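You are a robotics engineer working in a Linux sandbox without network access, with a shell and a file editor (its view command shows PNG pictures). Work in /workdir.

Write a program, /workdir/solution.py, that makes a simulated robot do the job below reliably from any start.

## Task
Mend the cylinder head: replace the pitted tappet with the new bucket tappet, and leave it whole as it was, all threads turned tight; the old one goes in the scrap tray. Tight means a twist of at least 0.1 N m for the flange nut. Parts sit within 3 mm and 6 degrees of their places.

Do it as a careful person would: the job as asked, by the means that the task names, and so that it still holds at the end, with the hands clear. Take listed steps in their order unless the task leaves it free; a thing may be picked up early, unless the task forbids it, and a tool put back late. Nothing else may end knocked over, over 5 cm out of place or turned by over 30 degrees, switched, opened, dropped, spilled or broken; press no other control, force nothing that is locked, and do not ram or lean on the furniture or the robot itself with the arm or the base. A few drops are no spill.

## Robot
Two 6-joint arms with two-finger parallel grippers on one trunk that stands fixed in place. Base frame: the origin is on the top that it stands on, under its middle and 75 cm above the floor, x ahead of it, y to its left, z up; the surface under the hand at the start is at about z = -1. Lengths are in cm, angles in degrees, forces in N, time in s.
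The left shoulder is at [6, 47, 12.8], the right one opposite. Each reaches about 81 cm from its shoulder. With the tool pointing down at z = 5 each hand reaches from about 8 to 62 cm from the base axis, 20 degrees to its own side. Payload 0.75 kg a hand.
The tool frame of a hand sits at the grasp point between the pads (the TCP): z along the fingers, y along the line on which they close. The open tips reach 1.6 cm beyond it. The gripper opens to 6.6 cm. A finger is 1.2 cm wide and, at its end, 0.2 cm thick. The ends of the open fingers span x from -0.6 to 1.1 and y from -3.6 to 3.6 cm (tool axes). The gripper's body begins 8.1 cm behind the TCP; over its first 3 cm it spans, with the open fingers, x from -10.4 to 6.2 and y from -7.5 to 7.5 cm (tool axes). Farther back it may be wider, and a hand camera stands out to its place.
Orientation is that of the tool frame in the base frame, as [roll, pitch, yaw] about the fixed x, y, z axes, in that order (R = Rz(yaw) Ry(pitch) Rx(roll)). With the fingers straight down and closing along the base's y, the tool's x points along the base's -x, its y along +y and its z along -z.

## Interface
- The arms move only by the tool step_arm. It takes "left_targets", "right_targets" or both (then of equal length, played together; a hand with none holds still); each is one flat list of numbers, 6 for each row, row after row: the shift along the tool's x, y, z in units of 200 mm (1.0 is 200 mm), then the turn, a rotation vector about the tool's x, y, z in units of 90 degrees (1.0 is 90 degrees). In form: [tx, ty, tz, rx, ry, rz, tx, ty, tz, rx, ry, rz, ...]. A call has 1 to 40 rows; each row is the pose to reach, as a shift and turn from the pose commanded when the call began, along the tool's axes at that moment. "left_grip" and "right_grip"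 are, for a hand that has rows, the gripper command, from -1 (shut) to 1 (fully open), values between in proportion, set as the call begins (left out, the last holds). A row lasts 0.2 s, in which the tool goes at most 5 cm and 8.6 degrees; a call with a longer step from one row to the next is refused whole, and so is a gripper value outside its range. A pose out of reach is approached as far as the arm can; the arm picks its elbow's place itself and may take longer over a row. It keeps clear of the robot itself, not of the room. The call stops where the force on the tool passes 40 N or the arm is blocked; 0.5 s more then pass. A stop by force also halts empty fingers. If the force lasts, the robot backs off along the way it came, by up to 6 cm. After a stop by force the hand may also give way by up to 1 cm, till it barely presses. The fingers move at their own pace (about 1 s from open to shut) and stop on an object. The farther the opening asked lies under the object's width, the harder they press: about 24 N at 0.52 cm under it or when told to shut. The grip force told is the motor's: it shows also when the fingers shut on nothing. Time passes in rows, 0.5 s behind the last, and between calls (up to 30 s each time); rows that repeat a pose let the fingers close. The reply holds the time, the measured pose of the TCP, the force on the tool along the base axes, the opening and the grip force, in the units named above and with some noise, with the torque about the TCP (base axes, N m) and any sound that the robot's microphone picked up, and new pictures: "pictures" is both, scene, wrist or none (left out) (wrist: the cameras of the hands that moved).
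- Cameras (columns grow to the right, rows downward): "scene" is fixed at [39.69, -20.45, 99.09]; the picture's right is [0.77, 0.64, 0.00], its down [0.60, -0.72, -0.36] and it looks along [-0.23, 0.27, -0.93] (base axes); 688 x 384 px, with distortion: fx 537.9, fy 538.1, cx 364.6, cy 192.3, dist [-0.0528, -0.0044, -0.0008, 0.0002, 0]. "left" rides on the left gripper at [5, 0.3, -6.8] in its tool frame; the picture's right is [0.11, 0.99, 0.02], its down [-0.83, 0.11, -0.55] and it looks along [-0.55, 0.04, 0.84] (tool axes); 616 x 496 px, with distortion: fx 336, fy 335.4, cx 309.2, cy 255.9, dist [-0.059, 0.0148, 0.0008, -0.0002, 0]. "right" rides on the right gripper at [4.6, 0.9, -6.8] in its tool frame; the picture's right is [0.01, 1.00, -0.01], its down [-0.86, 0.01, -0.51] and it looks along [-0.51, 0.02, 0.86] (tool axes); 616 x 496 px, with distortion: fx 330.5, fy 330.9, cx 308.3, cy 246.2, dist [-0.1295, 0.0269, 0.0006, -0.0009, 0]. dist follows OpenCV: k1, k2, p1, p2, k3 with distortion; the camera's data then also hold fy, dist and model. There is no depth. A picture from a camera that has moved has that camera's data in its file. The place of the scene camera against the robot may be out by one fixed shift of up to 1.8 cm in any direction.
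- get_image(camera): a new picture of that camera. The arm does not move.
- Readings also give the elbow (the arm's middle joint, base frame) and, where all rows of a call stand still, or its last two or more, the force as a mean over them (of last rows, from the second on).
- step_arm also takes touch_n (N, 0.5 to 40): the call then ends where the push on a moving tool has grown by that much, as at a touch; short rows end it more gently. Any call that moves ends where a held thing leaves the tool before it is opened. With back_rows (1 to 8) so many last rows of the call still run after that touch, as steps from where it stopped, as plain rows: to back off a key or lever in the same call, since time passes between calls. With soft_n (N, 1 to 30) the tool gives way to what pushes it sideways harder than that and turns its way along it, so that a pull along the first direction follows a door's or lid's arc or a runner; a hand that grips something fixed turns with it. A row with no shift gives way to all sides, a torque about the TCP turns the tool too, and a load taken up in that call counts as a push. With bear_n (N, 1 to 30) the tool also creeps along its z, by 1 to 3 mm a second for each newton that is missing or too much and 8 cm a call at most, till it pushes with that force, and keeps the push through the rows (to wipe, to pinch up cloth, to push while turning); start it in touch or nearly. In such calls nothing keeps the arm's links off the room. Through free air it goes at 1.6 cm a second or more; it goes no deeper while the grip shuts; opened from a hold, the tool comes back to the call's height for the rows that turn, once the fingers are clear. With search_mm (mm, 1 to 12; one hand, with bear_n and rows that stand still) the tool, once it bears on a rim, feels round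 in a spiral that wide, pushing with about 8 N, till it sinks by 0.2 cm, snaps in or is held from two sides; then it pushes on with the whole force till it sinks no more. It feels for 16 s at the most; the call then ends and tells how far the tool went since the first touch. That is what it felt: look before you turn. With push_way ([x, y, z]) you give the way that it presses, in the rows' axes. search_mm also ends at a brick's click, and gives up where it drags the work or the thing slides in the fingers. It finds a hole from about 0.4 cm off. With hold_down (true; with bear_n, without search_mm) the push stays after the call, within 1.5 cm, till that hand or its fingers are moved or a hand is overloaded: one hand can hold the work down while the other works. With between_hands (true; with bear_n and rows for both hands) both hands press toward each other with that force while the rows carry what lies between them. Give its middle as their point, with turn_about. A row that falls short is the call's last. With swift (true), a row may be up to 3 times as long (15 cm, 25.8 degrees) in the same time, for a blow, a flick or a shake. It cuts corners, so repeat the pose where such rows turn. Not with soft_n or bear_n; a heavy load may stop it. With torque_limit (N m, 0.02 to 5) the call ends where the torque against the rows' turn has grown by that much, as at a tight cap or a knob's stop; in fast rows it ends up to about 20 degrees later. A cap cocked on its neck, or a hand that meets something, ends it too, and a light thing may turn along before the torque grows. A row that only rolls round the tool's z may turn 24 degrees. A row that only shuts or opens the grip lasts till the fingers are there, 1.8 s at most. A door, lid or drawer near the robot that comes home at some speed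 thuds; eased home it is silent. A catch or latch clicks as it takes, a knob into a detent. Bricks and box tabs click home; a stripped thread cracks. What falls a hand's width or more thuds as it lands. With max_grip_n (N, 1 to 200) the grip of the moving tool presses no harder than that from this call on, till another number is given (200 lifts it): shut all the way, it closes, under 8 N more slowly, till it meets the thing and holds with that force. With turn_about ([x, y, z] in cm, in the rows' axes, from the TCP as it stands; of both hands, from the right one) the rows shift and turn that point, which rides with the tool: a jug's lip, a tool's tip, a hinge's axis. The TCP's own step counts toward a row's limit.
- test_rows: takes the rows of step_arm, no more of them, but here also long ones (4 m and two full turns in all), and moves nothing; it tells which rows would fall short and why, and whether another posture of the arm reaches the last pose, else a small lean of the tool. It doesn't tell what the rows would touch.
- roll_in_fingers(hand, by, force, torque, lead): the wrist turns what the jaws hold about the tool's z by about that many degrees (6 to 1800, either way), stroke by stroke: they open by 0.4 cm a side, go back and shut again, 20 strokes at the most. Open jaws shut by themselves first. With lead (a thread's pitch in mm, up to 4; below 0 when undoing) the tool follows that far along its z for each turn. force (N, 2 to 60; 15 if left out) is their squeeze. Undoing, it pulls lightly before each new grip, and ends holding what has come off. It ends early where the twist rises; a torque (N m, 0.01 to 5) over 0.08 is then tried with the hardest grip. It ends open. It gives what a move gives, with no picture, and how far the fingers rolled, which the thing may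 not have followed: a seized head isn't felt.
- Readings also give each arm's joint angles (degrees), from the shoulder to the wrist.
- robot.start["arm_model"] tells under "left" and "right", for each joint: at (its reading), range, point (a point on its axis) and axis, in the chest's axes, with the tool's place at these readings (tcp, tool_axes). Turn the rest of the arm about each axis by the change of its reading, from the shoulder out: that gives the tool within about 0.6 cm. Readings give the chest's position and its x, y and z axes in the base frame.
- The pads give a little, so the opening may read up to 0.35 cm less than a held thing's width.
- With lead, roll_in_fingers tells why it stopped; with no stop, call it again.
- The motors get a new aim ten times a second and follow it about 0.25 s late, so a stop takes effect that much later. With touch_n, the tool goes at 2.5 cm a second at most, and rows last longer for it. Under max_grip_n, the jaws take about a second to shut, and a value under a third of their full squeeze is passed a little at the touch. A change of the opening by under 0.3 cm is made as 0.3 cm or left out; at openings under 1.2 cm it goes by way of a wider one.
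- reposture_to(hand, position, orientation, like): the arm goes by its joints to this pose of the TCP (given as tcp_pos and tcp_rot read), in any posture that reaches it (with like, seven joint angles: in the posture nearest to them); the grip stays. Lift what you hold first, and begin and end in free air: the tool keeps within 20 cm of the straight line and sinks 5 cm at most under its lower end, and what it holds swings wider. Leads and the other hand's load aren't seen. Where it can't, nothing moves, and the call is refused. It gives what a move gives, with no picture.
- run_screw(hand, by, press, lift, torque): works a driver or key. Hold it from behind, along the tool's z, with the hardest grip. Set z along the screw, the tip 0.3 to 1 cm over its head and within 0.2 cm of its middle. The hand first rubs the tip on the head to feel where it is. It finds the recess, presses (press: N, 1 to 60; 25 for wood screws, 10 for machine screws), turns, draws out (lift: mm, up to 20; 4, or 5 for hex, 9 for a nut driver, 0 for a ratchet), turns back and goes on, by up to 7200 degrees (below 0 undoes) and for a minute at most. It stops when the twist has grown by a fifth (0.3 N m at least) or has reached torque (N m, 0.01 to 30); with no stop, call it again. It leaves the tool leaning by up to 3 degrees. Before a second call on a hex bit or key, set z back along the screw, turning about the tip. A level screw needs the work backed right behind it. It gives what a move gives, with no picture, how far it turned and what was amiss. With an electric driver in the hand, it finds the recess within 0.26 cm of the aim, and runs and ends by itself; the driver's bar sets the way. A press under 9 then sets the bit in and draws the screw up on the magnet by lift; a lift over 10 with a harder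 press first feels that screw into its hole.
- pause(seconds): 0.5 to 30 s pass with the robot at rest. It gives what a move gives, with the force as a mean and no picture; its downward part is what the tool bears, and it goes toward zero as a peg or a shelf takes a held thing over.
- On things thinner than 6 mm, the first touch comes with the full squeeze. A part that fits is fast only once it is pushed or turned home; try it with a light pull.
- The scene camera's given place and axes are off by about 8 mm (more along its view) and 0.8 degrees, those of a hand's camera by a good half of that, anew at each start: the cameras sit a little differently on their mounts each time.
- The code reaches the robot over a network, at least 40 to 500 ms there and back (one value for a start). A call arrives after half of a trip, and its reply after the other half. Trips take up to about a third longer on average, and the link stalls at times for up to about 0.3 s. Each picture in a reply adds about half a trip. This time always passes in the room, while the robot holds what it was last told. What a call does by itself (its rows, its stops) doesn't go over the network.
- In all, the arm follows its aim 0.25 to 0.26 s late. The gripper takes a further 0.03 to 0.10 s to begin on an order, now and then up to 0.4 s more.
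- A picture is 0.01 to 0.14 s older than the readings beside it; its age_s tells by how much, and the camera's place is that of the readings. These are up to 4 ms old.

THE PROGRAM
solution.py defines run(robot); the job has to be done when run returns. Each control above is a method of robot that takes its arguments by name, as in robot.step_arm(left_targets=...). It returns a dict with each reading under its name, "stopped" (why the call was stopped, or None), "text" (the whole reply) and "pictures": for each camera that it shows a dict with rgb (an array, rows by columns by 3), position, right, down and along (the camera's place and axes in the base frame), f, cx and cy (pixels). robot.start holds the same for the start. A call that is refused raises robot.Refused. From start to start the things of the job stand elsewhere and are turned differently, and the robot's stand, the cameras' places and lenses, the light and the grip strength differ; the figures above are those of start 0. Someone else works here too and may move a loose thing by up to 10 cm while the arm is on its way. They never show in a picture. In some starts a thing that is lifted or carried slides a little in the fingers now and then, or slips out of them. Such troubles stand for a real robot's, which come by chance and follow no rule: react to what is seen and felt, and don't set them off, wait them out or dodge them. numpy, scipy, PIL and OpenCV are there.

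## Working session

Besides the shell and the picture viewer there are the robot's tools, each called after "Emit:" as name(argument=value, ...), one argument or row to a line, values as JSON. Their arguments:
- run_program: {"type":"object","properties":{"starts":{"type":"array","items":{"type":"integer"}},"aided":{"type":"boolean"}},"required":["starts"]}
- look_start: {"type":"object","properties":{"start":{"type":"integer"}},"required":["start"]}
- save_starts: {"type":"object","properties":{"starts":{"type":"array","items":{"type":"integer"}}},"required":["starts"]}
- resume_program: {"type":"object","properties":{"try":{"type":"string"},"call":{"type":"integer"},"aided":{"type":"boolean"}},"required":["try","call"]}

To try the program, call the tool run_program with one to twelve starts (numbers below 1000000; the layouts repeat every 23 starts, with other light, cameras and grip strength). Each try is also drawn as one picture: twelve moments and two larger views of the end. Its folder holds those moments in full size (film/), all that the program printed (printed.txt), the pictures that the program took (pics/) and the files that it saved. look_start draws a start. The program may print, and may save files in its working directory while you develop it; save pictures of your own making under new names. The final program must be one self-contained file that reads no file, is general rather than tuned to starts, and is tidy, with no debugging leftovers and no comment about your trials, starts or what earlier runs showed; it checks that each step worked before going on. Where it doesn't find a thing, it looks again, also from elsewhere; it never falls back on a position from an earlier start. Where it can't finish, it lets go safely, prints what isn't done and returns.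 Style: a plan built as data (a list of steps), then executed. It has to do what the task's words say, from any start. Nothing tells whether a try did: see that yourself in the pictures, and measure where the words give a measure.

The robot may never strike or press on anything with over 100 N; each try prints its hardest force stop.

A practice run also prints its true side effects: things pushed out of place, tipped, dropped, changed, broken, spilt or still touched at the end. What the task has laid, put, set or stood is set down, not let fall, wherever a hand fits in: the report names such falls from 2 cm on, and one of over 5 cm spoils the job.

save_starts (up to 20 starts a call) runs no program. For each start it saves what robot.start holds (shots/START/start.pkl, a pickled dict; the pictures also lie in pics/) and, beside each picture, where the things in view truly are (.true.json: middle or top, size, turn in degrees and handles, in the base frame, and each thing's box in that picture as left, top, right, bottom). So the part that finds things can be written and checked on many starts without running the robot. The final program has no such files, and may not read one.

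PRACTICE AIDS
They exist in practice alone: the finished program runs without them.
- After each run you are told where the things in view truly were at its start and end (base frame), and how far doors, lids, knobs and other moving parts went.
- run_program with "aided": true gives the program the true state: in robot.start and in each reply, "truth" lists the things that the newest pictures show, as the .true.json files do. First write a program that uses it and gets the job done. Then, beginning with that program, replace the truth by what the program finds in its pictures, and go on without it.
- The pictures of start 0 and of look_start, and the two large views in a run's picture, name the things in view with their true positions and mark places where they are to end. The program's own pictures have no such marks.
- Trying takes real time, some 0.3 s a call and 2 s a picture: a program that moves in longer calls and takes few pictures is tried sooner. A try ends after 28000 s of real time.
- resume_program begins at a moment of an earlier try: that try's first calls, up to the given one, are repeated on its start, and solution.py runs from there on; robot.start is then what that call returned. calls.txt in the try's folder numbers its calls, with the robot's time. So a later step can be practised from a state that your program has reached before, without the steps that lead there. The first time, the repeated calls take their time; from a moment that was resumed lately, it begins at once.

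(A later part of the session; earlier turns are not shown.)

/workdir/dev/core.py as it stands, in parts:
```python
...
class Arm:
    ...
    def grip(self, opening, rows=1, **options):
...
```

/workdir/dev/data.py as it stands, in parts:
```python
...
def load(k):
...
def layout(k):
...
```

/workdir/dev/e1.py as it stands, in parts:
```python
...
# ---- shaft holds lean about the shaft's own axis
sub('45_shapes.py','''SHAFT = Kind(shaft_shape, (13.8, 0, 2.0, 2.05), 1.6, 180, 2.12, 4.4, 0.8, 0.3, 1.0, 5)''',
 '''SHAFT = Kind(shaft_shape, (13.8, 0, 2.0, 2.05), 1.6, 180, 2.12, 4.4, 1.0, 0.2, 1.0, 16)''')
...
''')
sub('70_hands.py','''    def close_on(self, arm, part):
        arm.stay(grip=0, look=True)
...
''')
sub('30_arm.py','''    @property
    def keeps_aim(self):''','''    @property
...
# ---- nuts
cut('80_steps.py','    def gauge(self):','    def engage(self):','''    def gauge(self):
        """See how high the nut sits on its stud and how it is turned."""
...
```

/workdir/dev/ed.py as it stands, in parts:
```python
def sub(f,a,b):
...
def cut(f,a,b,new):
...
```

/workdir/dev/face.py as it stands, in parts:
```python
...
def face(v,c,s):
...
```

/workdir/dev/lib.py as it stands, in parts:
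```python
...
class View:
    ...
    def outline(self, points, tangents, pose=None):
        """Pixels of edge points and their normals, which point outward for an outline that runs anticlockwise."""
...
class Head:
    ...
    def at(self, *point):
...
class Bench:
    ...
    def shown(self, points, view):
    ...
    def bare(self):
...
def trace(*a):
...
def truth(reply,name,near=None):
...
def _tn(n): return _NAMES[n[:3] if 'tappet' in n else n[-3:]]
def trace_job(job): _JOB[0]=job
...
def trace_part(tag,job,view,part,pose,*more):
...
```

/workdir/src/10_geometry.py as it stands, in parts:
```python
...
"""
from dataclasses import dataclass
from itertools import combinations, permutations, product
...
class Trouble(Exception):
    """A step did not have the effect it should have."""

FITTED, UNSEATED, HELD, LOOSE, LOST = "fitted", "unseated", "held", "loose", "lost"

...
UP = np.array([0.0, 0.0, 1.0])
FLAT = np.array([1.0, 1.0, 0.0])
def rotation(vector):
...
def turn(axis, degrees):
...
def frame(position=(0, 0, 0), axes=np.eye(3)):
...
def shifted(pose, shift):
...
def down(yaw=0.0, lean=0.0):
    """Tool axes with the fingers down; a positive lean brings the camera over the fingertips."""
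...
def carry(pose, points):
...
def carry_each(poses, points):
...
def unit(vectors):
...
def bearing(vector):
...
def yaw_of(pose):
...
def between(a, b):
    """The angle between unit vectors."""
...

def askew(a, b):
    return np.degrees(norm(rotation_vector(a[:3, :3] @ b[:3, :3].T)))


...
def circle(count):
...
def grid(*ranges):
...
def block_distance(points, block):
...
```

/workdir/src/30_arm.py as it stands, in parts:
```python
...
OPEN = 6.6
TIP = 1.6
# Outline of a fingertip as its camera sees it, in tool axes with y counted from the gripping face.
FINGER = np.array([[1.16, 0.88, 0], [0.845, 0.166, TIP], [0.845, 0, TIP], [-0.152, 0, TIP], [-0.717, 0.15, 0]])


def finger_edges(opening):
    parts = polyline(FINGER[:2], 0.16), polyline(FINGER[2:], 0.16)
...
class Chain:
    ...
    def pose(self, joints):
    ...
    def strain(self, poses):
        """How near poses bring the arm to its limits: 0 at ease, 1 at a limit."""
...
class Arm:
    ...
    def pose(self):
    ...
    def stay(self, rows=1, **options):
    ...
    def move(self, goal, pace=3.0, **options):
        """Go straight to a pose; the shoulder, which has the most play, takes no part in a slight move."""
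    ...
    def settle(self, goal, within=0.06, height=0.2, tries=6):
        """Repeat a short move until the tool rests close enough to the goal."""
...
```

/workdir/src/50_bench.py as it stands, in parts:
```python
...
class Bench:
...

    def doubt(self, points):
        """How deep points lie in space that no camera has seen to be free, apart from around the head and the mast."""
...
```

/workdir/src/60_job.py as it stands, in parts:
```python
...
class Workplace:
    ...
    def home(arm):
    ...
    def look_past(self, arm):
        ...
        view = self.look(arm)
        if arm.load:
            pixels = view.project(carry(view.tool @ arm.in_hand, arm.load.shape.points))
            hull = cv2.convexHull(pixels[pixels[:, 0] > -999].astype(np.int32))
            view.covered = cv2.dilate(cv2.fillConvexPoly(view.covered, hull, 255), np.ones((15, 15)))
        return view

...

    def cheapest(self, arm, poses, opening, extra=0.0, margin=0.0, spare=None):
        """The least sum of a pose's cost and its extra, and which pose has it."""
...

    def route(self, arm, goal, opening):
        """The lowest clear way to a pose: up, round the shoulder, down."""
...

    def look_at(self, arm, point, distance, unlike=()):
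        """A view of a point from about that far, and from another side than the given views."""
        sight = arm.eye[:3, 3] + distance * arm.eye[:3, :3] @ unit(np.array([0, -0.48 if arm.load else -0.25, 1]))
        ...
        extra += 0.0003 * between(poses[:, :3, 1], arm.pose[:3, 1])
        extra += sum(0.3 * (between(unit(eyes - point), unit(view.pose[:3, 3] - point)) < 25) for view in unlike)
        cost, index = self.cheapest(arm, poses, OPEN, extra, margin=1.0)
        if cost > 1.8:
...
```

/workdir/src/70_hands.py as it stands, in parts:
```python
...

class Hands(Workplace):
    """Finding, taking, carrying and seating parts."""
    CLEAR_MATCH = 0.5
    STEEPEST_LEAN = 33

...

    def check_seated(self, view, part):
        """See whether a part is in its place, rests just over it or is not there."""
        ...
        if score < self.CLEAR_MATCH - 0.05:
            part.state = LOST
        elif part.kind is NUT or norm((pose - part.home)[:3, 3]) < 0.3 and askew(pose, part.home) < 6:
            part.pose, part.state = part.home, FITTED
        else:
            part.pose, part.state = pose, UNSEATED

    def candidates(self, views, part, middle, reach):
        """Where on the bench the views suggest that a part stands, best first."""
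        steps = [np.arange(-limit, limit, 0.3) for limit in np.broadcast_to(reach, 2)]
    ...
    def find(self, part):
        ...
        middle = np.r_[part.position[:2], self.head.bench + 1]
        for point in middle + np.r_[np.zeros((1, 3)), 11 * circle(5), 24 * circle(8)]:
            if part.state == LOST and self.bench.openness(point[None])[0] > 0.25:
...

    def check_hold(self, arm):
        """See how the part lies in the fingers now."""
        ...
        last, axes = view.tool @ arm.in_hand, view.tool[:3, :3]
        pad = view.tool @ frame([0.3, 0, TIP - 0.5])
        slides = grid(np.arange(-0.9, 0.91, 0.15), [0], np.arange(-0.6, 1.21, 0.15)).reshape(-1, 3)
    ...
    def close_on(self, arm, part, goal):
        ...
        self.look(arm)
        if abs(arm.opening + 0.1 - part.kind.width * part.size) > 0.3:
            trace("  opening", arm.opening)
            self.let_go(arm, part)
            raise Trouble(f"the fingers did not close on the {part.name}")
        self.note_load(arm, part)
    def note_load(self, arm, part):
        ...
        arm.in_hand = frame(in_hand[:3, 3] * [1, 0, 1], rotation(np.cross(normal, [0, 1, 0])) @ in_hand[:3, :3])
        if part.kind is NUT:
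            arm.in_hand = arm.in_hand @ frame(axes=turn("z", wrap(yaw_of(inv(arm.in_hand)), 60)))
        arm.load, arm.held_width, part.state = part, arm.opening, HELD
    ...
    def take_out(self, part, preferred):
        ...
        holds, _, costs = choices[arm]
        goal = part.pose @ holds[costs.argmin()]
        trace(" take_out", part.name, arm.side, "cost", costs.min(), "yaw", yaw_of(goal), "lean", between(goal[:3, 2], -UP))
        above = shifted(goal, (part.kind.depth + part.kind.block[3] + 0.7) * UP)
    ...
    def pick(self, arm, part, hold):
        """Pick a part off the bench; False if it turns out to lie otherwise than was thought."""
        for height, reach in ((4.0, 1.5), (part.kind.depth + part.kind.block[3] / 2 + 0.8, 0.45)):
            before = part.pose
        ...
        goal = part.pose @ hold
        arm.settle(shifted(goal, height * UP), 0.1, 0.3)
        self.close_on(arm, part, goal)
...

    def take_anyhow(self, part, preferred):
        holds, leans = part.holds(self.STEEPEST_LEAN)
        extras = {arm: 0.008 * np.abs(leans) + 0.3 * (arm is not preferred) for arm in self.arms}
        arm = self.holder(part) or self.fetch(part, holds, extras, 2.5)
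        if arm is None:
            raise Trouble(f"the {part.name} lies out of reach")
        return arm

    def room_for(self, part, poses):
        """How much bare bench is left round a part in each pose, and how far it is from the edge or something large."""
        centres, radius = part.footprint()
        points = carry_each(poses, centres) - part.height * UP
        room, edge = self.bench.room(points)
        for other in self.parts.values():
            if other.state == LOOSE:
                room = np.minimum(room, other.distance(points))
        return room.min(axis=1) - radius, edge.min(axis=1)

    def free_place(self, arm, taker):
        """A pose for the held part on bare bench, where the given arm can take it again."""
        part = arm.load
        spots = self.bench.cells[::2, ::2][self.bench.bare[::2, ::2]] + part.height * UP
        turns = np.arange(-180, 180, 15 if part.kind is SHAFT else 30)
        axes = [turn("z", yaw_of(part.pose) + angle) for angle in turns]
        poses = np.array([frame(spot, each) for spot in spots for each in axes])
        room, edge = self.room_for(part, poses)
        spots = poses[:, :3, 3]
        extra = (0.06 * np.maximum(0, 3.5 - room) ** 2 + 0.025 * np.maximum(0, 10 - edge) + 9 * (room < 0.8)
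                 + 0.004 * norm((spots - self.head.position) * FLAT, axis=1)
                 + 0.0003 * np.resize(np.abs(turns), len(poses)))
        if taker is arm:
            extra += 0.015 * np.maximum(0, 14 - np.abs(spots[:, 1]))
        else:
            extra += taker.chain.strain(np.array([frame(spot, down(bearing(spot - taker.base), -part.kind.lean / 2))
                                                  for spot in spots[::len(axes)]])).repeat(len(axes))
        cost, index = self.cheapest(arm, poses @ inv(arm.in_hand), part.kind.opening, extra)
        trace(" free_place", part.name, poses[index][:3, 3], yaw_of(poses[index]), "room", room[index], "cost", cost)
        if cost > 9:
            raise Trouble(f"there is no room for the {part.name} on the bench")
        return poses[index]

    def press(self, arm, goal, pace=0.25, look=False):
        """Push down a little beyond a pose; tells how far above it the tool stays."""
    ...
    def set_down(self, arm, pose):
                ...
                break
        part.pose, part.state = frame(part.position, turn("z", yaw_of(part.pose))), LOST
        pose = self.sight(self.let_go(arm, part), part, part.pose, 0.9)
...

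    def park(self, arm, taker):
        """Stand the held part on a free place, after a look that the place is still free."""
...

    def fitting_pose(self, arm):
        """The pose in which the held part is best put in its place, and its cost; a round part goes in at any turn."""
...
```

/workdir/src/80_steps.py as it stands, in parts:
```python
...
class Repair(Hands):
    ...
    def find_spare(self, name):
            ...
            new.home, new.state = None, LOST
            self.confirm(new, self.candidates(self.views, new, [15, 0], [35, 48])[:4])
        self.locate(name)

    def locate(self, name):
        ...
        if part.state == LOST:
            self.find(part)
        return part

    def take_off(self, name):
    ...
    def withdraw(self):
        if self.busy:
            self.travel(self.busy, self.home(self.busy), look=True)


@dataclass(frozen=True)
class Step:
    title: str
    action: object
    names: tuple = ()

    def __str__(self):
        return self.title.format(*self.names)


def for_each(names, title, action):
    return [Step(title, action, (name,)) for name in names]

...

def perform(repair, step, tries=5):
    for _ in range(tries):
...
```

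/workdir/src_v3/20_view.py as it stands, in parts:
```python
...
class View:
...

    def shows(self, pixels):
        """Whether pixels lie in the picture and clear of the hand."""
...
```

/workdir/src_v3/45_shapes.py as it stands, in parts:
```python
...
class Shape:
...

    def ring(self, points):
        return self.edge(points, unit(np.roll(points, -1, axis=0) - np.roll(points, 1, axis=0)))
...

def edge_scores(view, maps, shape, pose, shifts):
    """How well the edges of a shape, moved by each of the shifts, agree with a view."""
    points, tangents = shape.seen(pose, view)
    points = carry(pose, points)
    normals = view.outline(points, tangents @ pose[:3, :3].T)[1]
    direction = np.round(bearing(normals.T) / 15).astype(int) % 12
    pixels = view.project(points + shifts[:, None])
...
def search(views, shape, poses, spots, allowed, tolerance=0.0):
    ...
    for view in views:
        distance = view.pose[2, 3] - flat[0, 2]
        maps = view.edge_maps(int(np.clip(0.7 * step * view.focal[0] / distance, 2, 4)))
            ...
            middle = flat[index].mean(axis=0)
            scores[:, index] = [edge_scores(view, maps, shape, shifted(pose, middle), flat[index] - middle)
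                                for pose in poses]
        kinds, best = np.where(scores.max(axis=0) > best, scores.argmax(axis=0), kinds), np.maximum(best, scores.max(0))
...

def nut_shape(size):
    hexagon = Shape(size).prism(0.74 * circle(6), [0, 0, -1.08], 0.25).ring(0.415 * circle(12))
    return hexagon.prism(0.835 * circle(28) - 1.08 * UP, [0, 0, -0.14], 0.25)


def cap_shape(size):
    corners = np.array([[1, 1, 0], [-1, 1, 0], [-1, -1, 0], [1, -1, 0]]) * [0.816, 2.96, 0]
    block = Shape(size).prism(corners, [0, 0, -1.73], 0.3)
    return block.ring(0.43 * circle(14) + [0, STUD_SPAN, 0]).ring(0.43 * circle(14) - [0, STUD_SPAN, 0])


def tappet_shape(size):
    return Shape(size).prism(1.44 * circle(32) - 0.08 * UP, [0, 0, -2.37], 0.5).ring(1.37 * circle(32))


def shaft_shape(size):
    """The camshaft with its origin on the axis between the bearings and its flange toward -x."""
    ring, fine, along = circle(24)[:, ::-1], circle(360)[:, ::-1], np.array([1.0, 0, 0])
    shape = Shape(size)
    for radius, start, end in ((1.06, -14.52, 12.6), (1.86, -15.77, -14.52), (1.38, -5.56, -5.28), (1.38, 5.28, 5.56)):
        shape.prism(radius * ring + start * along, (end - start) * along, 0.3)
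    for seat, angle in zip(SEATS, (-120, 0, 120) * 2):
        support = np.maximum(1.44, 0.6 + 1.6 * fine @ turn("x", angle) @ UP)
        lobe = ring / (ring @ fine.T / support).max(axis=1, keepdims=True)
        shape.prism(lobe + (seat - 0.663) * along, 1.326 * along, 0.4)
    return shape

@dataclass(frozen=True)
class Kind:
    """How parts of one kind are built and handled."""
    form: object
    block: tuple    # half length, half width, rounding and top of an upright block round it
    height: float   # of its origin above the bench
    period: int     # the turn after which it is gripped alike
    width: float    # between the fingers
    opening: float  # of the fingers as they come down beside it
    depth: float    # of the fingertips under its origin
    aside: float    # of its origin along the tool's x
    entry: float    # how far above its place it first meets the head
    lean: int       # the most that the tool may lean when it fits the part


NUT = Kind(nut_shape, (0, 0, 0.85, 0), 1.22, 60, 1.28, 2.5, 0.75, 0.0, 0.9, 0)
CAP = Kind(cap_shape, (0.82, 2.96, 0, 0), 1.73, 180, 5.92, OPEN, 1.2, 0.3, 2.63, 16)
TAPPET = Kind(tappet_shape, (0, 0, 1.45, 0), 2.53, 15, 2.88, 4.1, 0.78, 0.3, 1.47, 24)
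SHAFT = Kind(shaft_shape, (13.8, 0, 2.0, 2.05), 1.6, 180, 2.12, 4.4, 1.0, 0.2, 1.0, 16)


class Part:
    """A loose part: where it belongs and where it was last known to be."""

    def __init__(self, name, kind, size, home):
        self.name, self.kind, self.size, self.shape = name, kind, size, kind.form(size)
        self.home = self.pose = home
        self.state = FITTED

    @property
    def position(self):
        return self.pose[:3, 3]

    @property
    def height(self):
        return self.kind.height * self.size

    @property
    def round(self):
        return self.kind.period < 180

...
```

View /workdir/view/a.png

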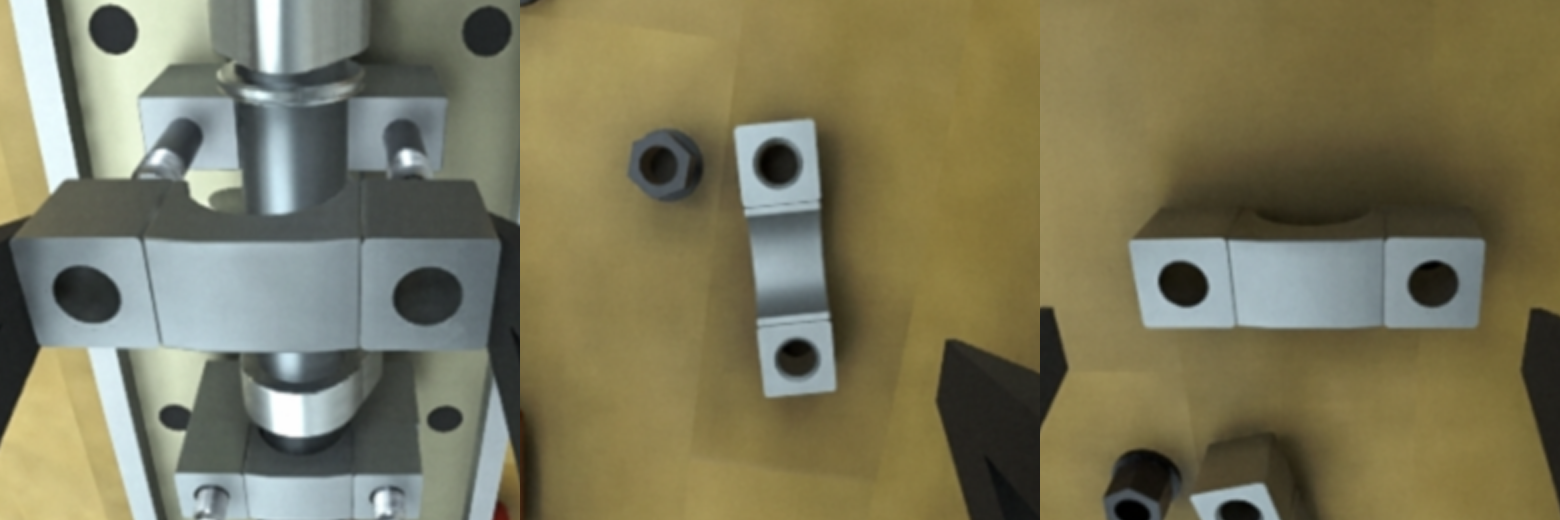

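```bash
cd /workdir/dev && python3 - <<'E'
from ed import *
# ---- shapes
cut('45_shapes.py','def nut_shape','def shaft_shape','''def nut_shape(size):
    shape = Shape(size).prism(0.74 * circle(6), [0, 0, -1.08], 0.25)
    shape.prism(0.835 * circle(28) - 1.08 * UP, [0, 0, -0.14], 0.25)
    return shape.ring(0.415 * circle(12)).ring(0.415 * circle(12) - 1.22 * UP)


def cap_shape(size):
    corners = np.array([[1, 1, 0], [-1, 1, 0], [-1, -1, 0], [1, -1, 0]]) * [0.816, 2.96, 0]
    shape, sole = Shape(size).prism(corners, [0, 0, -1.73], 0.3), -1.73 * UP
    shape.keep(norm((shape.points / size - sole)[:, 1:], axis=1) > 1.055)
    arch = np.array([turn("x", angle) @ UP for angle in range(-75, 76, 15)])
    for side in (-1, 1):
        shape.edge(arch * [0, 1.055, 0.96] + sole + [0.816 * side, 0, 0], np.cross([1, 0, 0], arch))
        shape.edge(*polyline(sole + [[-0.816, 1.055 * side, 0], [0.816, 1.055 * side, 0]], 0.3))
        bore = 0.43 * circle(14) + [0, STUD_SPAN * side, 0]
        shape.ring(bore).ring(bore + sole)
    return shape


def tappet_shape(size):
    shape = Shape(size).prism(1.44 * circle(32) - 0.08 * UP, [0, 0, -2.37], 0.5)
    return shape.ring(1.37 * circle(32)).ring(1.37 * circle(32) - 2.53 * UP)


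''')
sub('45_shapes.py','''    def ring(self, points):''','''    def keep(self, chosen):
        self.points, self.tangents, self.faces = self.points[chosen], self.tangents[chosen], self.faces[chosen]

    def ring(self, points):''')
cut('45_shapes.py','@dataclass(frozen=True)\nclass Kind',None,'''@dataclass(frozen=True)
class Kind:
    """How parts of one kind are built and handled."""
    form: object
    block: tuple    # half length, half width, rounding and top of an upright block round it
    height: float   # of its origin above the bench
    period: int     # the turn after which it is gripped alike
    width: float    # between the fingers
    opening: float  # of the fingers as they come down beside it
    depth: float    # of the fingertips under its origin
    aside: float    # of its origin along the tool's x
    entry: float    # how far above its place it first meets the head
    lean: int       # the most that the tool may lean when it fits the part
    waist: float    # how far under its origin it is gripped when it has fallen over
    rests: tuple    # its tilt and its turn about its own axis on each face that it can lie on


NUT = Kind(nut_shape, (0, 0, 0.85, 0), 1.22, 60, 1.28, 2.5, 0.75, 0.0, 0.9, 0, 1.0, ((0, 0), (96, 30), (180, 0)))
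CAP = Kind(cap_shape, (0.82, 2.96, 0, 0), 1.73, 180, 5.92, OPEN, 1.2, 0.3, 2.63, 16, 0.87, ((0, 0), (90, 0), (180, 0)))
TAPPET = Kind(tappet_shape, (0, 0, 1.45, 0), 2.53, 15, 2.88, 4.1, 0.78, 0.3, 1.47, 24, 1.27, ((0, 0), (90, 0)))
SHAFT = Kind(shaft_shape, (13.8, 0, 2.0, 2.05), 1.6, 180, 2.12, 4.4, 1.0, 0.2, 1.0, 16, 0.0, ((0, 0),))
LEANS = (0, -5, 5, -10, 10, -16, 16, -24, 24, -33, 33)
STEEPEST_LEAN = max(LEANS)


class Part:
    """A loose part: where it belongs and where it was last known to be."""

    def __init__(self, name, kind, size, home):
        self.name, self.kind, self.size, self.shape = name, kind, size, kind.form(size)
        self.waist = -kind.waist * size * UP
        self.home = self.pose = home
        self.state = FITTED
        self.misses = []

    @property
    def position(self):
        return self.pose[:3, 3]

    @property
    def height(self):
        return self.kind.height * self.size

    @property
    def round(self):
        return self.kind.period < 180

    def laid(self, spot, axes):
        """Its pose when it has these axes and touches a level, with its waist over a spot of that level."""
        lowest = [((self.shape.points - self.waist) @ up).min() for up in (UP, axes[2])]
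        return frame(spot + (self.height + self.waist[2] + lowest[0] - lowest[1]) * UP, axes) @ frame(-self.waist)

    def lying(self, tilt, twist):
        """The poses in which it can lie on a face, over the origin."""
        span = 360 if tilt % 180 or self.kind is SHAFT else self.kind.period
        step = {CAP: 7.5, SHAFT: 3}.get(self.kind, 15)
        return [self.laid(np.zeros(3), turn("z", yaw_of(self.pose) + yaw) @ turn("y", tilt) @ turn("z", twist))
                for yaw in np.arange(-span / 2, span / 2, step)]

    def holds(self, most):
        """Poses of the tool, in the part's axes, that grip it leaning by so much at the most, and their leans."""
        hinge = "x" if self.kind is SHAFT else "y"
        holds = [(down(yaw) @ turn(hinge, lean), TIP - self.kind.depth + 0.004 * abs(lean), lean)
                 for lean in LEANS if abs(lean) <= most for yaw in range(0, 360, self.kind.period)]
        return (np.array([frame(-axes @ [self.kind.aside, 0, along], axes) for axes, along, _ in holds]),
                np.array([lean for _, _, lean in holds]))

    def waist_holds(self):
        """Poses of the tool, in the part's axes, that grip it as it lies fallen over."""
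        step = 30 if self.round and tilt_of(self.pose) > 135 else 180
        return inv(self.pose) @ np.array([pad_at(carry(self.pose, self.waist), yaw_of(self.pose @ self.untwist) + yaw, lean)
                                          for lean in LEANS for yaw in range(0, 360, step)])

    def footprint(self):
        """The centres, in the part's axes, and the radius of discs that cover it."""
        length, width, rounding, _ = self.size * np.array(self.kind.block)
        end = [length, 0, 0] if length > width else [0, width, 0]
        return np.linspace(-1, 1, int(max(end)) + 1)[:, None] * end + self.waist, rounding + min(length, width)

    def distance(self, points):
        top = carry(self.pose, self.waist) - self.waist
        return block_distance((points - top) @ turn("z", yaw_of(self.pose)), self.size * np.r_[0, 0, self.kind.block])


''')
sub('45_shapes.py','''        step = 30 if self.round and tilt_of(self.pose) > 135 else 180
        return inv(self.pose) @ np.array([pad_at(carry(self.pose, self.waist), yaw_of(self.pose @ self.untwist) + yaw, lean)
                                          for lean in LEANS for yaw in range(0, 360, step)])
''','''        if tilt_of(self.pose) < 135:
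            yaws = bearing(self.pose[:3, 2]) + np.array([0, 180])
        else:
            yaws = yaw_of(self.pose) + np.arange(0, 360, self.kind.period) + 30 * self.round
        return inv(self.pose) @ [pad_at(carry(self.pose, self.waist), yaw, lean) for lean in LEANS for yaw in yaws]
''')
sub('10_geometry.py','''def askew(a, b):''','''def tilt_of(pose):
    return between(pose[..., :3, 2], UP)


def askew(a, b):''')
sub('30_arm.py','''def finger_edges''','''def pad_at(point, yaw, lean):
    """The pose of the tool that has a point between the ends of its pads."""
    return frame(point, down(yaw, lean)) @ frame(-PAD)


def finger_edges''')
sub('30_arm.py','''TIP = 1.6
''','''TIP = 1.6
PAD = np.array([0.3, 0.0, TIP - 0.45])
''')
sub('70_hands.py','pad = view.tool @ frame([0.3, 0, TIP - 0.5])','pad = view.tool @ frame(PAD)')
# ---- bench
sub('50_bench.py','''    def doubt(self''','''    def floor(self, points):
        """The points of the deck or of the bench that lie under points."""
        return points * FLAT + np.where(self.head.covers(points), self.head.position[2], self.head.bench)[..., None] * UP

    def could_bear(self, points):
        """Whether a small part could lie there: on the deck beside the camshaft, or on or near bare bench."""
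        beside = self.head.covers(points, -1.2) & (np.abs(self.head.local(points)[..., 1]) > 1.9)
        return np.where(self.head.covers(points), beside, self.openness(points) > 0.15)

    def doubt(self''')
# ---- workplace
sub('60_job.py','''    def look_at(self, arm, point, distance, unlike=()):
        """A view of a point from about that far, and from another side than the given views."""''','''    def look_at(self, arm, point, distance, across=np.zeros(3)):
        """A view of a point from about that far, from above or slantwise along a level direction; None if out of reach."""''')
sub('60_job.py','''        extra += sum(0.3 * (between(unit(eyes - point), unit(view.pose[:3, 3] - point)) < 25) for view in unlike)
''','''        extra += np.abs(0.65 * norm(across) - np.abs(unit(eyes - point) @ across))
''')
cut('60_job.py','    def cheapest','    def route','''    def cheapest(self, arm, choices, opening, extra=0.0, margin=0.0, spare=None):
        """The least sum of a choice's cost and its extra, and which choice has it; a choice is a pose or several."""
        def summed(measure, chosen):
            return measure(chosen.reshape(-1, 4, 4)).reshape(len(chosen), -1).sum(axis=1)

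        extra = np.broadcast_to(extra, len(choices))
        least = extra + summed(arm.chain.strain, choices)
        order, best = np.argsort(least), (np.inf, 0)
        for batch in np.array_split(order, len(order) // 100 + 1)[:25]:
            if least[batch[0]] >= best[0]:
                break
            costs = extra[batch] + summed(lambda poses: self.costs(arm, poses, opening, margin, spare), choices[batch])
            best = min(best, (costs.min(), batch[costs.argmin()]))
        return best

''')
sub('60_job.py','''        if arm.load:
            pixels = view.project(carry(view.tool @ arm.in_hand, arm.load.shape.points))
            hull = cv2.convexHull(pixels[pixels[:, 0] > -999].astype(np.int32))
            view.covered = cv2.dilate(cv2.fillConvexPoly(view.covered, hull, 255), np.ones((15, 15)))
''','''        if arm.load:
            view.cover(carry(view.tool @ arm.in_hand, arm.load.shape.points))
            view.covered = cv2.dilate(view.covered, np.ones((15, 15)))
''')
sub('20_view.py','''    def shows(self''','''    def cover(self, points):
        """Leave out the pixels within the outline of some points."""
        pixels = self.project(points)
        pixels = pixels[pixels[:, 0] > -999].astype(np.int32)
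        if len(pixels):
            cv2.fillConvexPoly(self.covered, cv2.convexHull(pixels), 255)

    def shows(self''')
E
grep -n "def search" -A28 ../src/45_shapes.py | head -5; tail -c 300 ../src/40_head.py; head -c 200 ../src/50_bench.py
```

```text
61:def search(views, shape, poses, spots, allowed, tolerance=0.0):
62-    """Likely poses of a part, best first: it lies in one of the poses, moved to one of a grid of spots."""
63-    step = norm(spots[1, 0] - spots[0, 0])
64-    flat = spots.reshape(-1, 3)
65-    tiles = np.unique(np.floor((flat - flat[0]) / 5) @ [1000, 1, 0], return_inverse=True)[1]
self.arms)
        self.values = adjust(self.residuals, spread, self.values)
        for arm, (bias, mount) in zip(self.arms, self.values[5:].reshape(-1, 2, 6)):
            arm.bias, arm.eye, arm.fix = np.radians(bias), arm.told_eye @ nudge(mount), np.eye(4)
        return self.head(self.values)


# ---------------------------------------------------------------------------------------------------- the bench

TRAY = np.array([6.1, 4.8, 2.4])
TRAY_FLOOR = 0.4
# The head's fixed features as uprig
```

```bash
cd /workdir/dev && python3 - <<'E'
from ed import *
sub('45_shapes.py','''def edge_scores(view, maps, shape, pose, shifts):
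    """How well the edges of a shape, moved by each of the shifts, agree with a view."""
    points, tangents = shape.seen(pose, view)
    points = carry(pose, points)
    normals = view.outline(points, tangents @ pose[:3, :3].T)[1]
''','''def edge_scores(view, maps, shape, pose, shifts, most=2000):
    """How well the edges of a shape, moved by each of the shifts, agree with a view at so many points at the most."""
    points, tangents = (each[::len(each) // most + 1] for each in shape.seen(pose, view))
    points = carry(pose, points)
    normals = view.outline(points, tangents @ pose[:3, :3].T)[1]
''')
sub('45_shapes.py','shifted(pose, middle), flat[index] - middle)\n','shifted(pose, middle), flat[index] - middle, 90)\n')
sub('45_shapes.py','np.floor((flat - flat[0]) / 5) @ [1000, 1, 0]','np.floor((flat - flat[0]) / 5) @ [1000, 1, 0.1]')
sub('45_shapes.py','distance = view.pose[2, 3] - flat[0, 2]','distance = view.pose[2, 3] - flat[:, 2].min()')
cut('70_hands.py','    STEEPEST_LEAN = 33','    def check_seated','''
    def match(self, view, part, poses, reach):
        """The pose of a resting part, within reach of the given ones, that agrees best with a view, and how well."""
        steps = np.arange(-reach, reach + 0.01, 0.15)
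        pose = best_match(view, part.shape, poses, grid(steps, steps, [0]).reshape(-1, 3))
        rocking = [5, 0.5] if part.kind is SHAFT else [0.01, 0.01]
        return fit_shape(view, part.shape, pose, [1, 1, 0.05, *rocking, 10], turn("z", yaw_of(pose)))

    def sight(self, view, part, reach):
        """Tells whether a view shows a resting part about where it is thought to be, and notes its exact pose."""
        pose, score = self.match(view, part, part.swivelled(part.pose), reach)
        trace_part("  sight", self, view, part, pose, "score", score, "moved", pose[:3, 3] - part.position)
        part.pose, part.state = (pose, LOOSE) if score > self.CLEAR_MATCH else (part.pose, LOST)
        return part.state == LOOSE

''')
sub('45_shapes.py','''    def holds(self, most):''','''    def swivelled(self, pose):
        """A pose, and others that are turned a little from it about the upright through the waist."""
        step = 3 if not self.round else 0 if self.kind is TAPPET and not fallen(pose) else 12
        waist = carry(pose, self.waist)
        return [frame(waist, turn("z", yaw)) @ frame(-waist) @ pose for yaw in np.unique(step * np.arange(-2, 3))]

    def holds(self, most):''')
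sub('10_geometry.py','''def askew(a, b):''','''def fallen(pose):
    return tilt_of(pose) > 45


def askew(a, b):''')
cut('70_hands.py','    def candidates','    def check_hold','''    def without_others(self, view, part):
        for other in self.parts.values() if view else ():
            if other is not part and other.state != LOST:
                view.cover(carry(other.pose, other.shape.points))
        return view

    def candidates(self, views, part, rests, middle, reach):
        """The spots of the bench and the deck on which the views suggest that a part lies, best first."""
        steps = [np.arange(-limit, limit, 0.3) for limit in np.broadcast_to(reach, 2)]
        found = search(views, part.shape, [pose for rest in rests for pose in part.lying(*rest)],
                       self.bench.floor(grid(steps[0] + middle[0], steps[1] + middle[1], [0])[:, :, 0]),
                       lambda points, view: self.bench.shown(points, view) & self.bench.could_bear(points),
                       0.6 * (len(views) > 1))
        taken = [other.position for other in self.parts.values() if other.state == LOOSE]
        spots = []
        for score, pose in found:
            spot = self.bench.floor(carry(pose, part.waist))
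            if count_near(spot, taken + spots) == 0 and count_near(spot, part.misses) < 2:
                spots.append(spot)
                trace("  candidate", part.name, score, spot, tilt_of(pose)) if len(spots) < 4 else None
        return spots

    def recognise(self, part, spot):
        """Look at a spot from above and from the side; tells whether the part lies there, and notes on which face."""
        arm, distance = self.nearest_arm(spot), 15 + 0.7 * part.kind.block[0]
        above = self.without_others(self.look_at(arm, spot + UP, distance) or self.look_at(arm, spot + UP, 26), part)
        if above is None:
            return False
        guesses = [self.match(above, part, frame(spot) @ poses, 1.5) for rest in part.kind.rests
                   for poses in np.array_split(part.lying(*rest), 2) if len(poses)]
        pose, score = max(guesses, key=lambda guess: guess[1])
        trace_part("  recognise", self, above, part, pose, "scores", [(round(tilt_of(p)), round(s, 2)) for p, s in guesses])
        if score < self.CLEAR_MATCH:
            return False
        across = unit(np.cross(pose[:3, 1], UP))
        aside = self.without_others(self.look_at(arm, carry(pose, part.waist), distance, across), part) or above
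        verdicts = []
        for first, score in guesses:
            pose, again = self.match(aside, part, part.swivelled(first), 0.6)
            evidence = sum(len(part.shape.seen(pose, view)[0]) * (value - 0.4) for view, value in ((above, score), (aside, again)))
            verdicts.append((evidence * (1 + 0.08 * pose[:3, 2] @ part.pose[:3, 2]), (score + again) / 2, pose))
        _, score, pose = max(verdicts, key=lambda verdict: verdict[0])
        trace_part("  verdict", self, aside, part, pose, "scores", [(round(tilt_of(p)), round(e), round(s, 2)) for e, s, p in verdicts])
        if score > self.CLEAR_MATCH:
            part.pose, part.state = pose, LOOSE
        return part.state == LOOSE

    def find(self, part):
        """Search around the place where a part was last known to be."""
        if part.home is not None and norm((part.pose - part.home)[:2, 3]) < 2:
            view = self.look_at(self.nearest_arm(part.position), part.home[:3, 3], 15)
            if view:
                self.check_seated(view, part)
        for point in self.bench.floor(part.position + AROUND):
            if part.state == LOST and (self.head.covers(point) or self.bench.openness(point[None])[0] > 0.25):
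                view = self.without_others(self.look_at(self.nearest_arm(point), point + UP, 27), part)
                if view:
                    any(self.recognise(part, spot) for spot in self.candidates([view], part, part.kind.rests, point, 18)[:2])
        if part.state == LOST:
            raise Trouble(f"the {part.name} was not found")

''')
sub('70_hands.py','''class Hands(Workplace):''','''AROUND = np.r_[np.zeros((1, 3)), 11 * circle(5), 24 * circle(8)]


def count_near(spot, others):
    return sum(norm((spot - other)[:2]) < 1.5 for other in others)


class Hands(Workplace):''')
sub('70_hands.py','''        if abs(arm.opening + 0.1 - part.kind.width * part.size) > 0.3:
            trace("  opening", arm.opening)
            self.let_go(arm, part)
''','''        if not -0.4 < arm.opening - part.kind.width * part.size < 0.2 + 0.3 * fallen(part.pose):
            trace("  opening", arm.opening)
            self.let_go(arm, part)
            part.misses.append(carry(part.pose, part.waist))
            part.state = LOST
''')
sub('70_hands.py','''        if part.kind is NUT:
            arm.in_hand''','''        if part.kind is NUT and not fallen(part.pose):
            arm.in_hand''')
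cut('70_hands.py','''        for height, reach in ((4.0''','''        goal = part.pose @ hold
''','''        low = part.kind.depth + part.kind.block[3] / 2 + 0.8 + fallen(part.pose)
        for height, reach in ((4.0, 1.5), (low, 0.45)):
            before = part.pose
            self.travel(arm, shifted(part.pose @ hold, height * UP), part.kind.opening, True)
            if not self.sight(self.look(arm), part, reach):
                raise Trouble(f"the {part.name} is no longer where it was")
            if askew(part.pose, before) > 15 and not part.round:
                return False
''')
sub('70_hands.py','arm.settle(shifted(goal, height * UP), 0.1, 0.3)','arm.settle(shifted(goal, low * UP), 0.1, 0.3)')
cut('70_hands.py','    def take_anyhow','    def press','''    def take_anyhow(self, part, preferred):
        """Get a part into a hand; over one that has fallen, the hand leans toward its top if there is room for that."""
        holds = part.waist_holds() if fallen(part.pose) else part.holds(STEEPEST_LEAN)[0]
        slants = tilt_of(holds).max() - tilt_of(holds)
        extra = 0.008 * slants + 0.8 * fallen(part.pose) * (slants > 3)
        arm = self.holder(part) or self.fetch(part, holds, {arm: extra + 0.3 * (arm is not preferred) for arm in self.arms}, 2.8)
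        if arm is None:
            raise Trouble(f"the {part.name} lies out of reach")
        return arm

    def room_for(self, part, poses):
        """How much bare bench is left round a part in each pose, and how far it is from the edge or something large."""
        centres, radius = part.footprint()
        points = self.bench.floor(carry_each(poses, centres))
        room, edge = self.bench.room(points)
        for other in self.parts.values():
            if other.state == LOOSE:
                room = np.minimum(room, other.distance(points))
        return room.min(axis=1) - radius, edge.min(axis=1)

    @staticmethod
    def landing(arm):
        """The axes in which the held part is let go of, to tip onto the most upright face that a lean allows."""
        axes = down(arm.yaw) @ arm.in_hand[:3, :3]
        slant, tilts = tilt_of(axes), [tilt for tilt, _ in arm.load.kind.rests]
        rest = next((tilt for tilt in tilts if slant < tilt + 2.1 * STEEPEST_LEAN), tilts[-1])
        return rotation(unit(np.cross(axes[:, 2], UP)) * np.radians(min(slant - rest, STEEPEST_LEAN + 2))) @ axes

    def free_place(self, arm, taker):
        """A pose for the held part on bare bench, where the given arm can take it again."""
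        part, landing = arm.load, self.landing(arm)
        spots = self.bench.cells[::2, ::2][self.bench.bare[::2, ::2]]
        turns = np.arange(-180, 180, 15 if part.kind is SHAFT else 30)
        places = np.array([frame(spot) for spot in spots])[:, None] @ [frame(axes=turn("z", angle)) for angle in turns]
        places = places.reshape(-1, 4, 4)
        poses = places @ part.laid(np.zeros(3), landing)
        room, edge = self.room_for(part, poses)
        extra = (0.06 * np.maximum(0, 3.5 - room) ** 2 + 0.025 * np.maximum(0, 10 - edge) + 9 * (room < 0.8)
                 + 0.004 * norm((places[:, :3, 3] - self.head.position) * FLAT, axis=1)
                 + 0.0003 * np.resize(np.abs(turns), len(poses)))
        if taker is arm:
            extra += 0.015 * np.maximum(0, 14 - np.abs(places[:, 1, 3]))
        else:
            extra += taker.chain.strain(np.array([pad_at(spot + UP, bearing(spot - taker.base), -part.kind.lean / 2)
                                                  for spot in spots])).repeat(len(turns))
        tools = [poses @ inv(arm.in_hand)]
        if fallen(landing):
            tools.append(places @ pad_at(UP, arm.yaw, -STEEPEST_LEAN * np.sign(arm.in_hand[0, 2])))
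        cost, index = self.cheapest(arm, np.stack(tools, axis=1), part.kind.opening, extra)
        trace(" free_place", part.name, poses[index][:3, 3], yaw_of(poses[index]), "tilt", tilt_of(landing), "room", room[index], "cost", cost)
        if cost > 9:
            raise Trouble(f"there is no room for the {part.name} on the bench")
        return poses[index]

''')
cut('70_hands.py','''        part.pose, part.state = frame(part.position, turn("z", yaw_of(part.pose))), LOST''','    def park','''        part.state = LOST
        view = self.let_go(arm, part)
        if tilt_of(pose) > 8:
            return self.recognise(part, self.bench.floor(carry(part.pose, part.waist)))
        part.pose = frame(part.position, turn("z", yaw_of(part.pose)))
        return self.sight(view, part, 0.9)

''')
sub('70_hands.py','''    def fitting_pose(self''','''    def set_right(self, part):
        """Bring a part that has fallen onto the bench and upright, by a quarter turn with each grip."""
        for _ in range(6):
            arm = self.holder(part)
            if not (arm and fallen(down() @ arm.in_hand[:3, :3])
                    or part.state == LOOSE and (fallen(part.pose) or self.head.covers(part.position))):
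                return
            arm = self.take_anyhow(part, self.nearest_arm(part.position))
            self.park(arm, arm)
        raise Trouble(f"the {part.name} does not come to stand upright")

    def fitting_pose(self''')
# steps
sub('80_steps.py','''            self.confirm(new, self.candidates(self.views, new, [15, 0], [35, 48])[:4])
''','''            any(self.recognise(new, spot) for spot in self.candidates(self.views, new, TAPPET.rests[:1], [15, 0], [35, 48])[:4])
''')
sub('80_steps.py','''            self.find(part)
        return part''','''            self.find(part)
        self.set_right(part)
        return part''')
sub('80_steps.py','middle + np.r_[np.zeros((1, 3)), 11 * circle(5), 24 * circle(8)]','middle + AROUND')
sub('80_steps.py','''            self.travel(self.busy, self.home(self.busy), look=True)
''','''            self.travel(self.busy, self.home(self.busy), look=True)

    def break_off(self):
        """Set down what a hand still holds, on a free place or else right where it is, and take the hands clear."""
        for arm in self.arms:
            with suppress(*MISHAPS):
                if arm.load:
                    self.park(arm, arm)
            with suppress(*MISHAPS):
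                if arm.load:
                    arm.move(frame(self.bench.floor(arm.position) + TIP * UP, arm.pose[:3, :3]), 1.0, touch_n=15)
                    self.let_go(arm, arm.load)
        with suppress(*MISHAPS):
            self.withdraw()
''')
cut('80_steps.py','def perform',None,'''def perform(repair, step, tries=8):
    """Try a step until it works; gives what went wrong the last time if it never does."""
    mishap = None
    for _ in range(tries):
        try:
            trace("STEP", step)
            step.action(repair, *step.names)
            return None
        except MISHAPS as error:
            trace("TROUBLE", error if isinstance(error, Trouble) else "CRASH " + traceback.format_exc())
            mishap = error
    return mishap


def run(robot):
    repair = Repair(robot)
    trace_job(repair)
    for index, step in enumerate(PLAN):
        mishap = perform(repair, step)
        if mishap:
            repair.break_off()
            print(f"Stopped because {mishap}. Not done: {'; '.join(map(str, PLAN[index:-1]))}.")
            return
    print("The head is mended.")
''')
sub('10_geometry.py','from dataclasses import','from contextlib import suppress\nfrom dataclasses import')
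sub('10_geometry.py','''FITTED, UNSEATED''','''MISHAPS = (Trouble, ArithmeticError, LookupError, ValueError, cv2.error)
FITTED, UNSEATED''')
E
cat > exp12.py <<'E'

# development only: let parts fall on purpose to exercise finding and righting them
def _exp(robot):
    job=Repair(robot); trace_job(job)
    rng=np.random.default_rng(int(abs(robot.start['right_tcp_pos'][0])*1000))
    def do(title,action,*names):
        m=perform(job,Step(title,action,names),4)
        if m: trace('GAVE UP',m); job.break_off()
        return not m
    def drop(name,deck):
        part=job.parts[name]
        if part.state!=LOOSE or fallen(part.pose): return
        def go(job,name):
            part=job.locate(name); arm=job.take_anyhow(part,job.nearest_arm(part.position)); y=job.head.local(arm.base)
            if deck: p=job.head.at(np.sign(y[0])*rng.uniform(6,10),rng.choice([-3.3,3.3]),8)
            else:
                p=job.free_place(arm,arm)[:3,3]+rng.uniform(4,9)*UP
            ys=np.array([frame(p,down(w,l)) for w in range(0,360,30) for l in (-30,30)])
            job.travel(arm,ys[job.cheapest(arm,ys,OPEN,rng.uniform(0,.1,len(ys)),1.0)[1]]); arm.load=None; part.state=LOST
            arm.stay(3,grip=OPEN,look=True); job.look(arm); trace('DROPPED',name,truth(arm.reply,_tn(name),part.position-6*UP))
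        if do('drop {}',go,name) and do('recover {}',Repair.locate,name):
            trace('RESULT',name,part.position,truth(job.busy.reply,_tn(name),part.position))
    do('survey',Repair.survey); do('find',Repair.find_spare,'new tappet')
    k=int(rng.integers(2)); names=NUTS[2*k:2*k+2]+CAPS[k:k+1]
    for n in names: do('off {}',Repair.take_off,n)
    for n,deck in ((names[0],0),(names[2],0),(names[1],0),(names[2],0),('new tappet',0),(names[0],1),(names[1],1),('new tappet',0)): drop(n,deck)
    job.break_off()
_run=_exp
E
cd ..; dev/build.sh dev/exp12.py; cd dev; cat > t9.py <<'E'
from data import *
import time
lib.trace=lambda *a: print(*[round(float(x),2) if isinstance(x,(float,np.floating)) else x for x in a])
for k in map(int,sys.argv[1:]):
    job,T=layout(k); print('layout',k)
    t=time.time(); new=job.add_part('new tappet',TAPPET,0,0,1); new.state=LOST; job.candidates(job.views,new,TAPPET.rests[:1],[15,0],[35,48]); print('t',round(time.time()-t))
    for arm in job.arms:
        for name,rest in (('first bearing cap',2),('first nut',1)):
            part=job.parts[name]; part.pose=shifted(part.lying(*part.kind.rests[rest])[0],[20,25*arm.sign,job.head.bench]); H=part.waist_holds(); h=H[tilt_of(H).argmax()]
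            arm.load,arm.in_hand,part.state=part,inv(h),HELD; job.free_place(arm,arm); arm.load=None
E
python3 t9.py 0 3 14 18 20 17
```

```text
layout 0
  candidate new tappet 3.32 [29.8   6.3  -1.11] 0.0
  candidate new tappet 0.04 [  6.4  -15.6   -1.11] 0.0
  candidate new tappet 0.03 [ 19.9  -15.    -1.11] 0.0
t 5
 free_place first bearing cap [ 26.02 -48.21  -0.37] 88.65 tilt 112.0 room 4.19 cost 0.28
 free_place first nut [ 13.54 -24.99   0.33] -154.34 tilt 28.0 room 6.16 cost 1.88
 free_place first bearing cap [24.   21.79 -0.37] 90.3 tilt 112.0 room 5.28 cost 0.19
 free_place first nut [19.77 14.6   0.33] -92.69 tilt 28.0 room 5.16 cost 1.9
layout 3
  candidate new tappet 0.33 [ -8.6  -35.4   -0.69] 0.0
  candidate new tappet 0.08 [  6.4  -16.8   -0.69] 0.0
  candidate new tappet 0.02 [22.6   0.9  -0.69] 0.0
t 5
 free_place first bearing cap [ 29.29 -38.58   0.08] 149.66 tilt 112.0 room 9.55 cost 0.15
 free_place first nut [ 25.52 -37.     0.81] -153.33 tilt 28.0 room 5.46 cost 1.54
 free_place first bearing cap [21.18 24.99  0.08] -179.57 tilt 112.0 room 7.17 cost 0.16
 free_place first nut [13.59 14.76  0.81] -122.56 tilt 28.0 room 3.6 cost 1.51
layout 14
  candidate new tappet 2.79 [  4.3  -26.7    0.25] 0.0
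  candidate new tappet 0.23 [26.8   7.2   0.25] 0.0
  candidate new tappet 0.09 [  7.3  -16.8    0.25] 0.0
t 4
 free_place first bearing cap [ 32.7  -41.41   1.01] -30.41 tilt 112.0 room 9.5 cost 0.17
 free_place first nut [ 25.53 -39.     1.73] -153.4 tilt 28.0 room 6.35 cost 1.68
 free_place first bearing cap [10.81 19.    1.01] -0.04 tilt 112.0 room 4.84 cost 0.1
 free_place first nut [ 9.59 14.76  1.73] -123.03 tilt 28.0 room 4.53 cost 1.63
layout 18
  candidate new tappet 3.87 [31.3  18.3  -0.15] 0.0
  candidate new tappet 0.04 [22.3   7.8  -0.15] 0.0
  candidate new tappet 0.03 [ 8.5   6.9  -0.15] 0.0
t 4
 free_place first bearing cap [ -4.82 -23.01   0.62] -179.54 tilt 112.0 room 10.17 cost 0.11
 free_place first nut [ 15.52 -23.     1.34] -152.52 tilt 28.0 room 6.14 cost 1.57
 free_place first bearing cap [28.   37.82  0.62] 89.97 tilt 112.0 room 3.41 cost 0.25
 free_place first nut [17.52 17.    1.34] -153.02 tilt 28.0 room 3.26 cost 1.58
layout 20
  candidate new tappet 2.56 [  8.8  -33.    -0.98] 0.0
  candidate new tappet 0.87 [42.7   1.2  -0.98] 0.0
  candidate new tappet 0.22 [44.2   2.7  -0.98] 0.0
t 5
 free_place first bearing cap [ 30.42 -41.71  -0.21] -59.32 tilt 112.0 room 8.1 cost 0.17
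 free_place first nut [ 27.52 -37.01   0.51] -152.31 tilt 28.0 room 3.61 cost 1.6
 free_place first bearing cap [15.18 19.   -0.21] -179.82 tilt 112.0 room 6.77 cost 0.1
 free_place first nut [17.52 15.    0.51] -152.81 tilt 28.0 room 5.22 cost 1.55
layout 17
  candidate new tappet 2.56 [16.   29.4  -0.41] 0.0
  candidate new tappet 0.01 [-11.6  -13.2   -0.41] 0.0
  candidate new tappet 0.0 [ 19.   -17.1   -0.41] 0.0
t 5
 free_place first bearing cap [ 22.   -64.22   0.33] 90.17 tilt 112.0 room 6.33 cost 0.38
 free_place first nut [ 13.54 -27.     1.02] -152.82 tilt 28.0 room 6.17 cost 2.01
 free_place first bearing cap [23.61 20.32  0.33] -119.94 tilt 112.0 room 5.55 cost 0.14
 free_place first nut [23.77 14.6   1.02] -92.93 tilt 28.0 room 5.17 cost 2.05
```

```bash
cd /workdir && sed -i 's/0.75, 0.0, 0.9, 0, 1.0, (/0.75, 0.0, 0.9, 0, 0.9, (/' src/45_shapes.py && dev/build.sh dev/exp12.py && cat dev/sum.sh dev/tr.sh
```

```text
#!/bin/sh
for d in $(ls -dv /workdir/runs/$1_start*); do echo "== $(basename $d) $(tail -1 $d/trace.txt)"; grep "TROUBLE\|SHORT\|CRASH\|searched\|REFUSED" $d/trace.txt | sed 's/  */ /g' | cut -c1-120 | uniq -f1 -c | sed 's/  */ /g'| head -${2:-8}; grep "passed its limit" $d/raw.txt | cut -d' ' -f1 | tr '\n' ' ' | sed 's/^\(.\)/ force stops at \1/;s/ $/\n/'; done
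#!/bin/sh
# tr.sh run from to
grep -v " look \|  tray \[" /workdir/runs/$1/trace.txt | awk -F'[][]' -v a=$2 -v b=$3 '$2>=a && $2<=b' | sed 's/  */ /g; s/\[ /[/g' | cut -c1-${4:-185}
```

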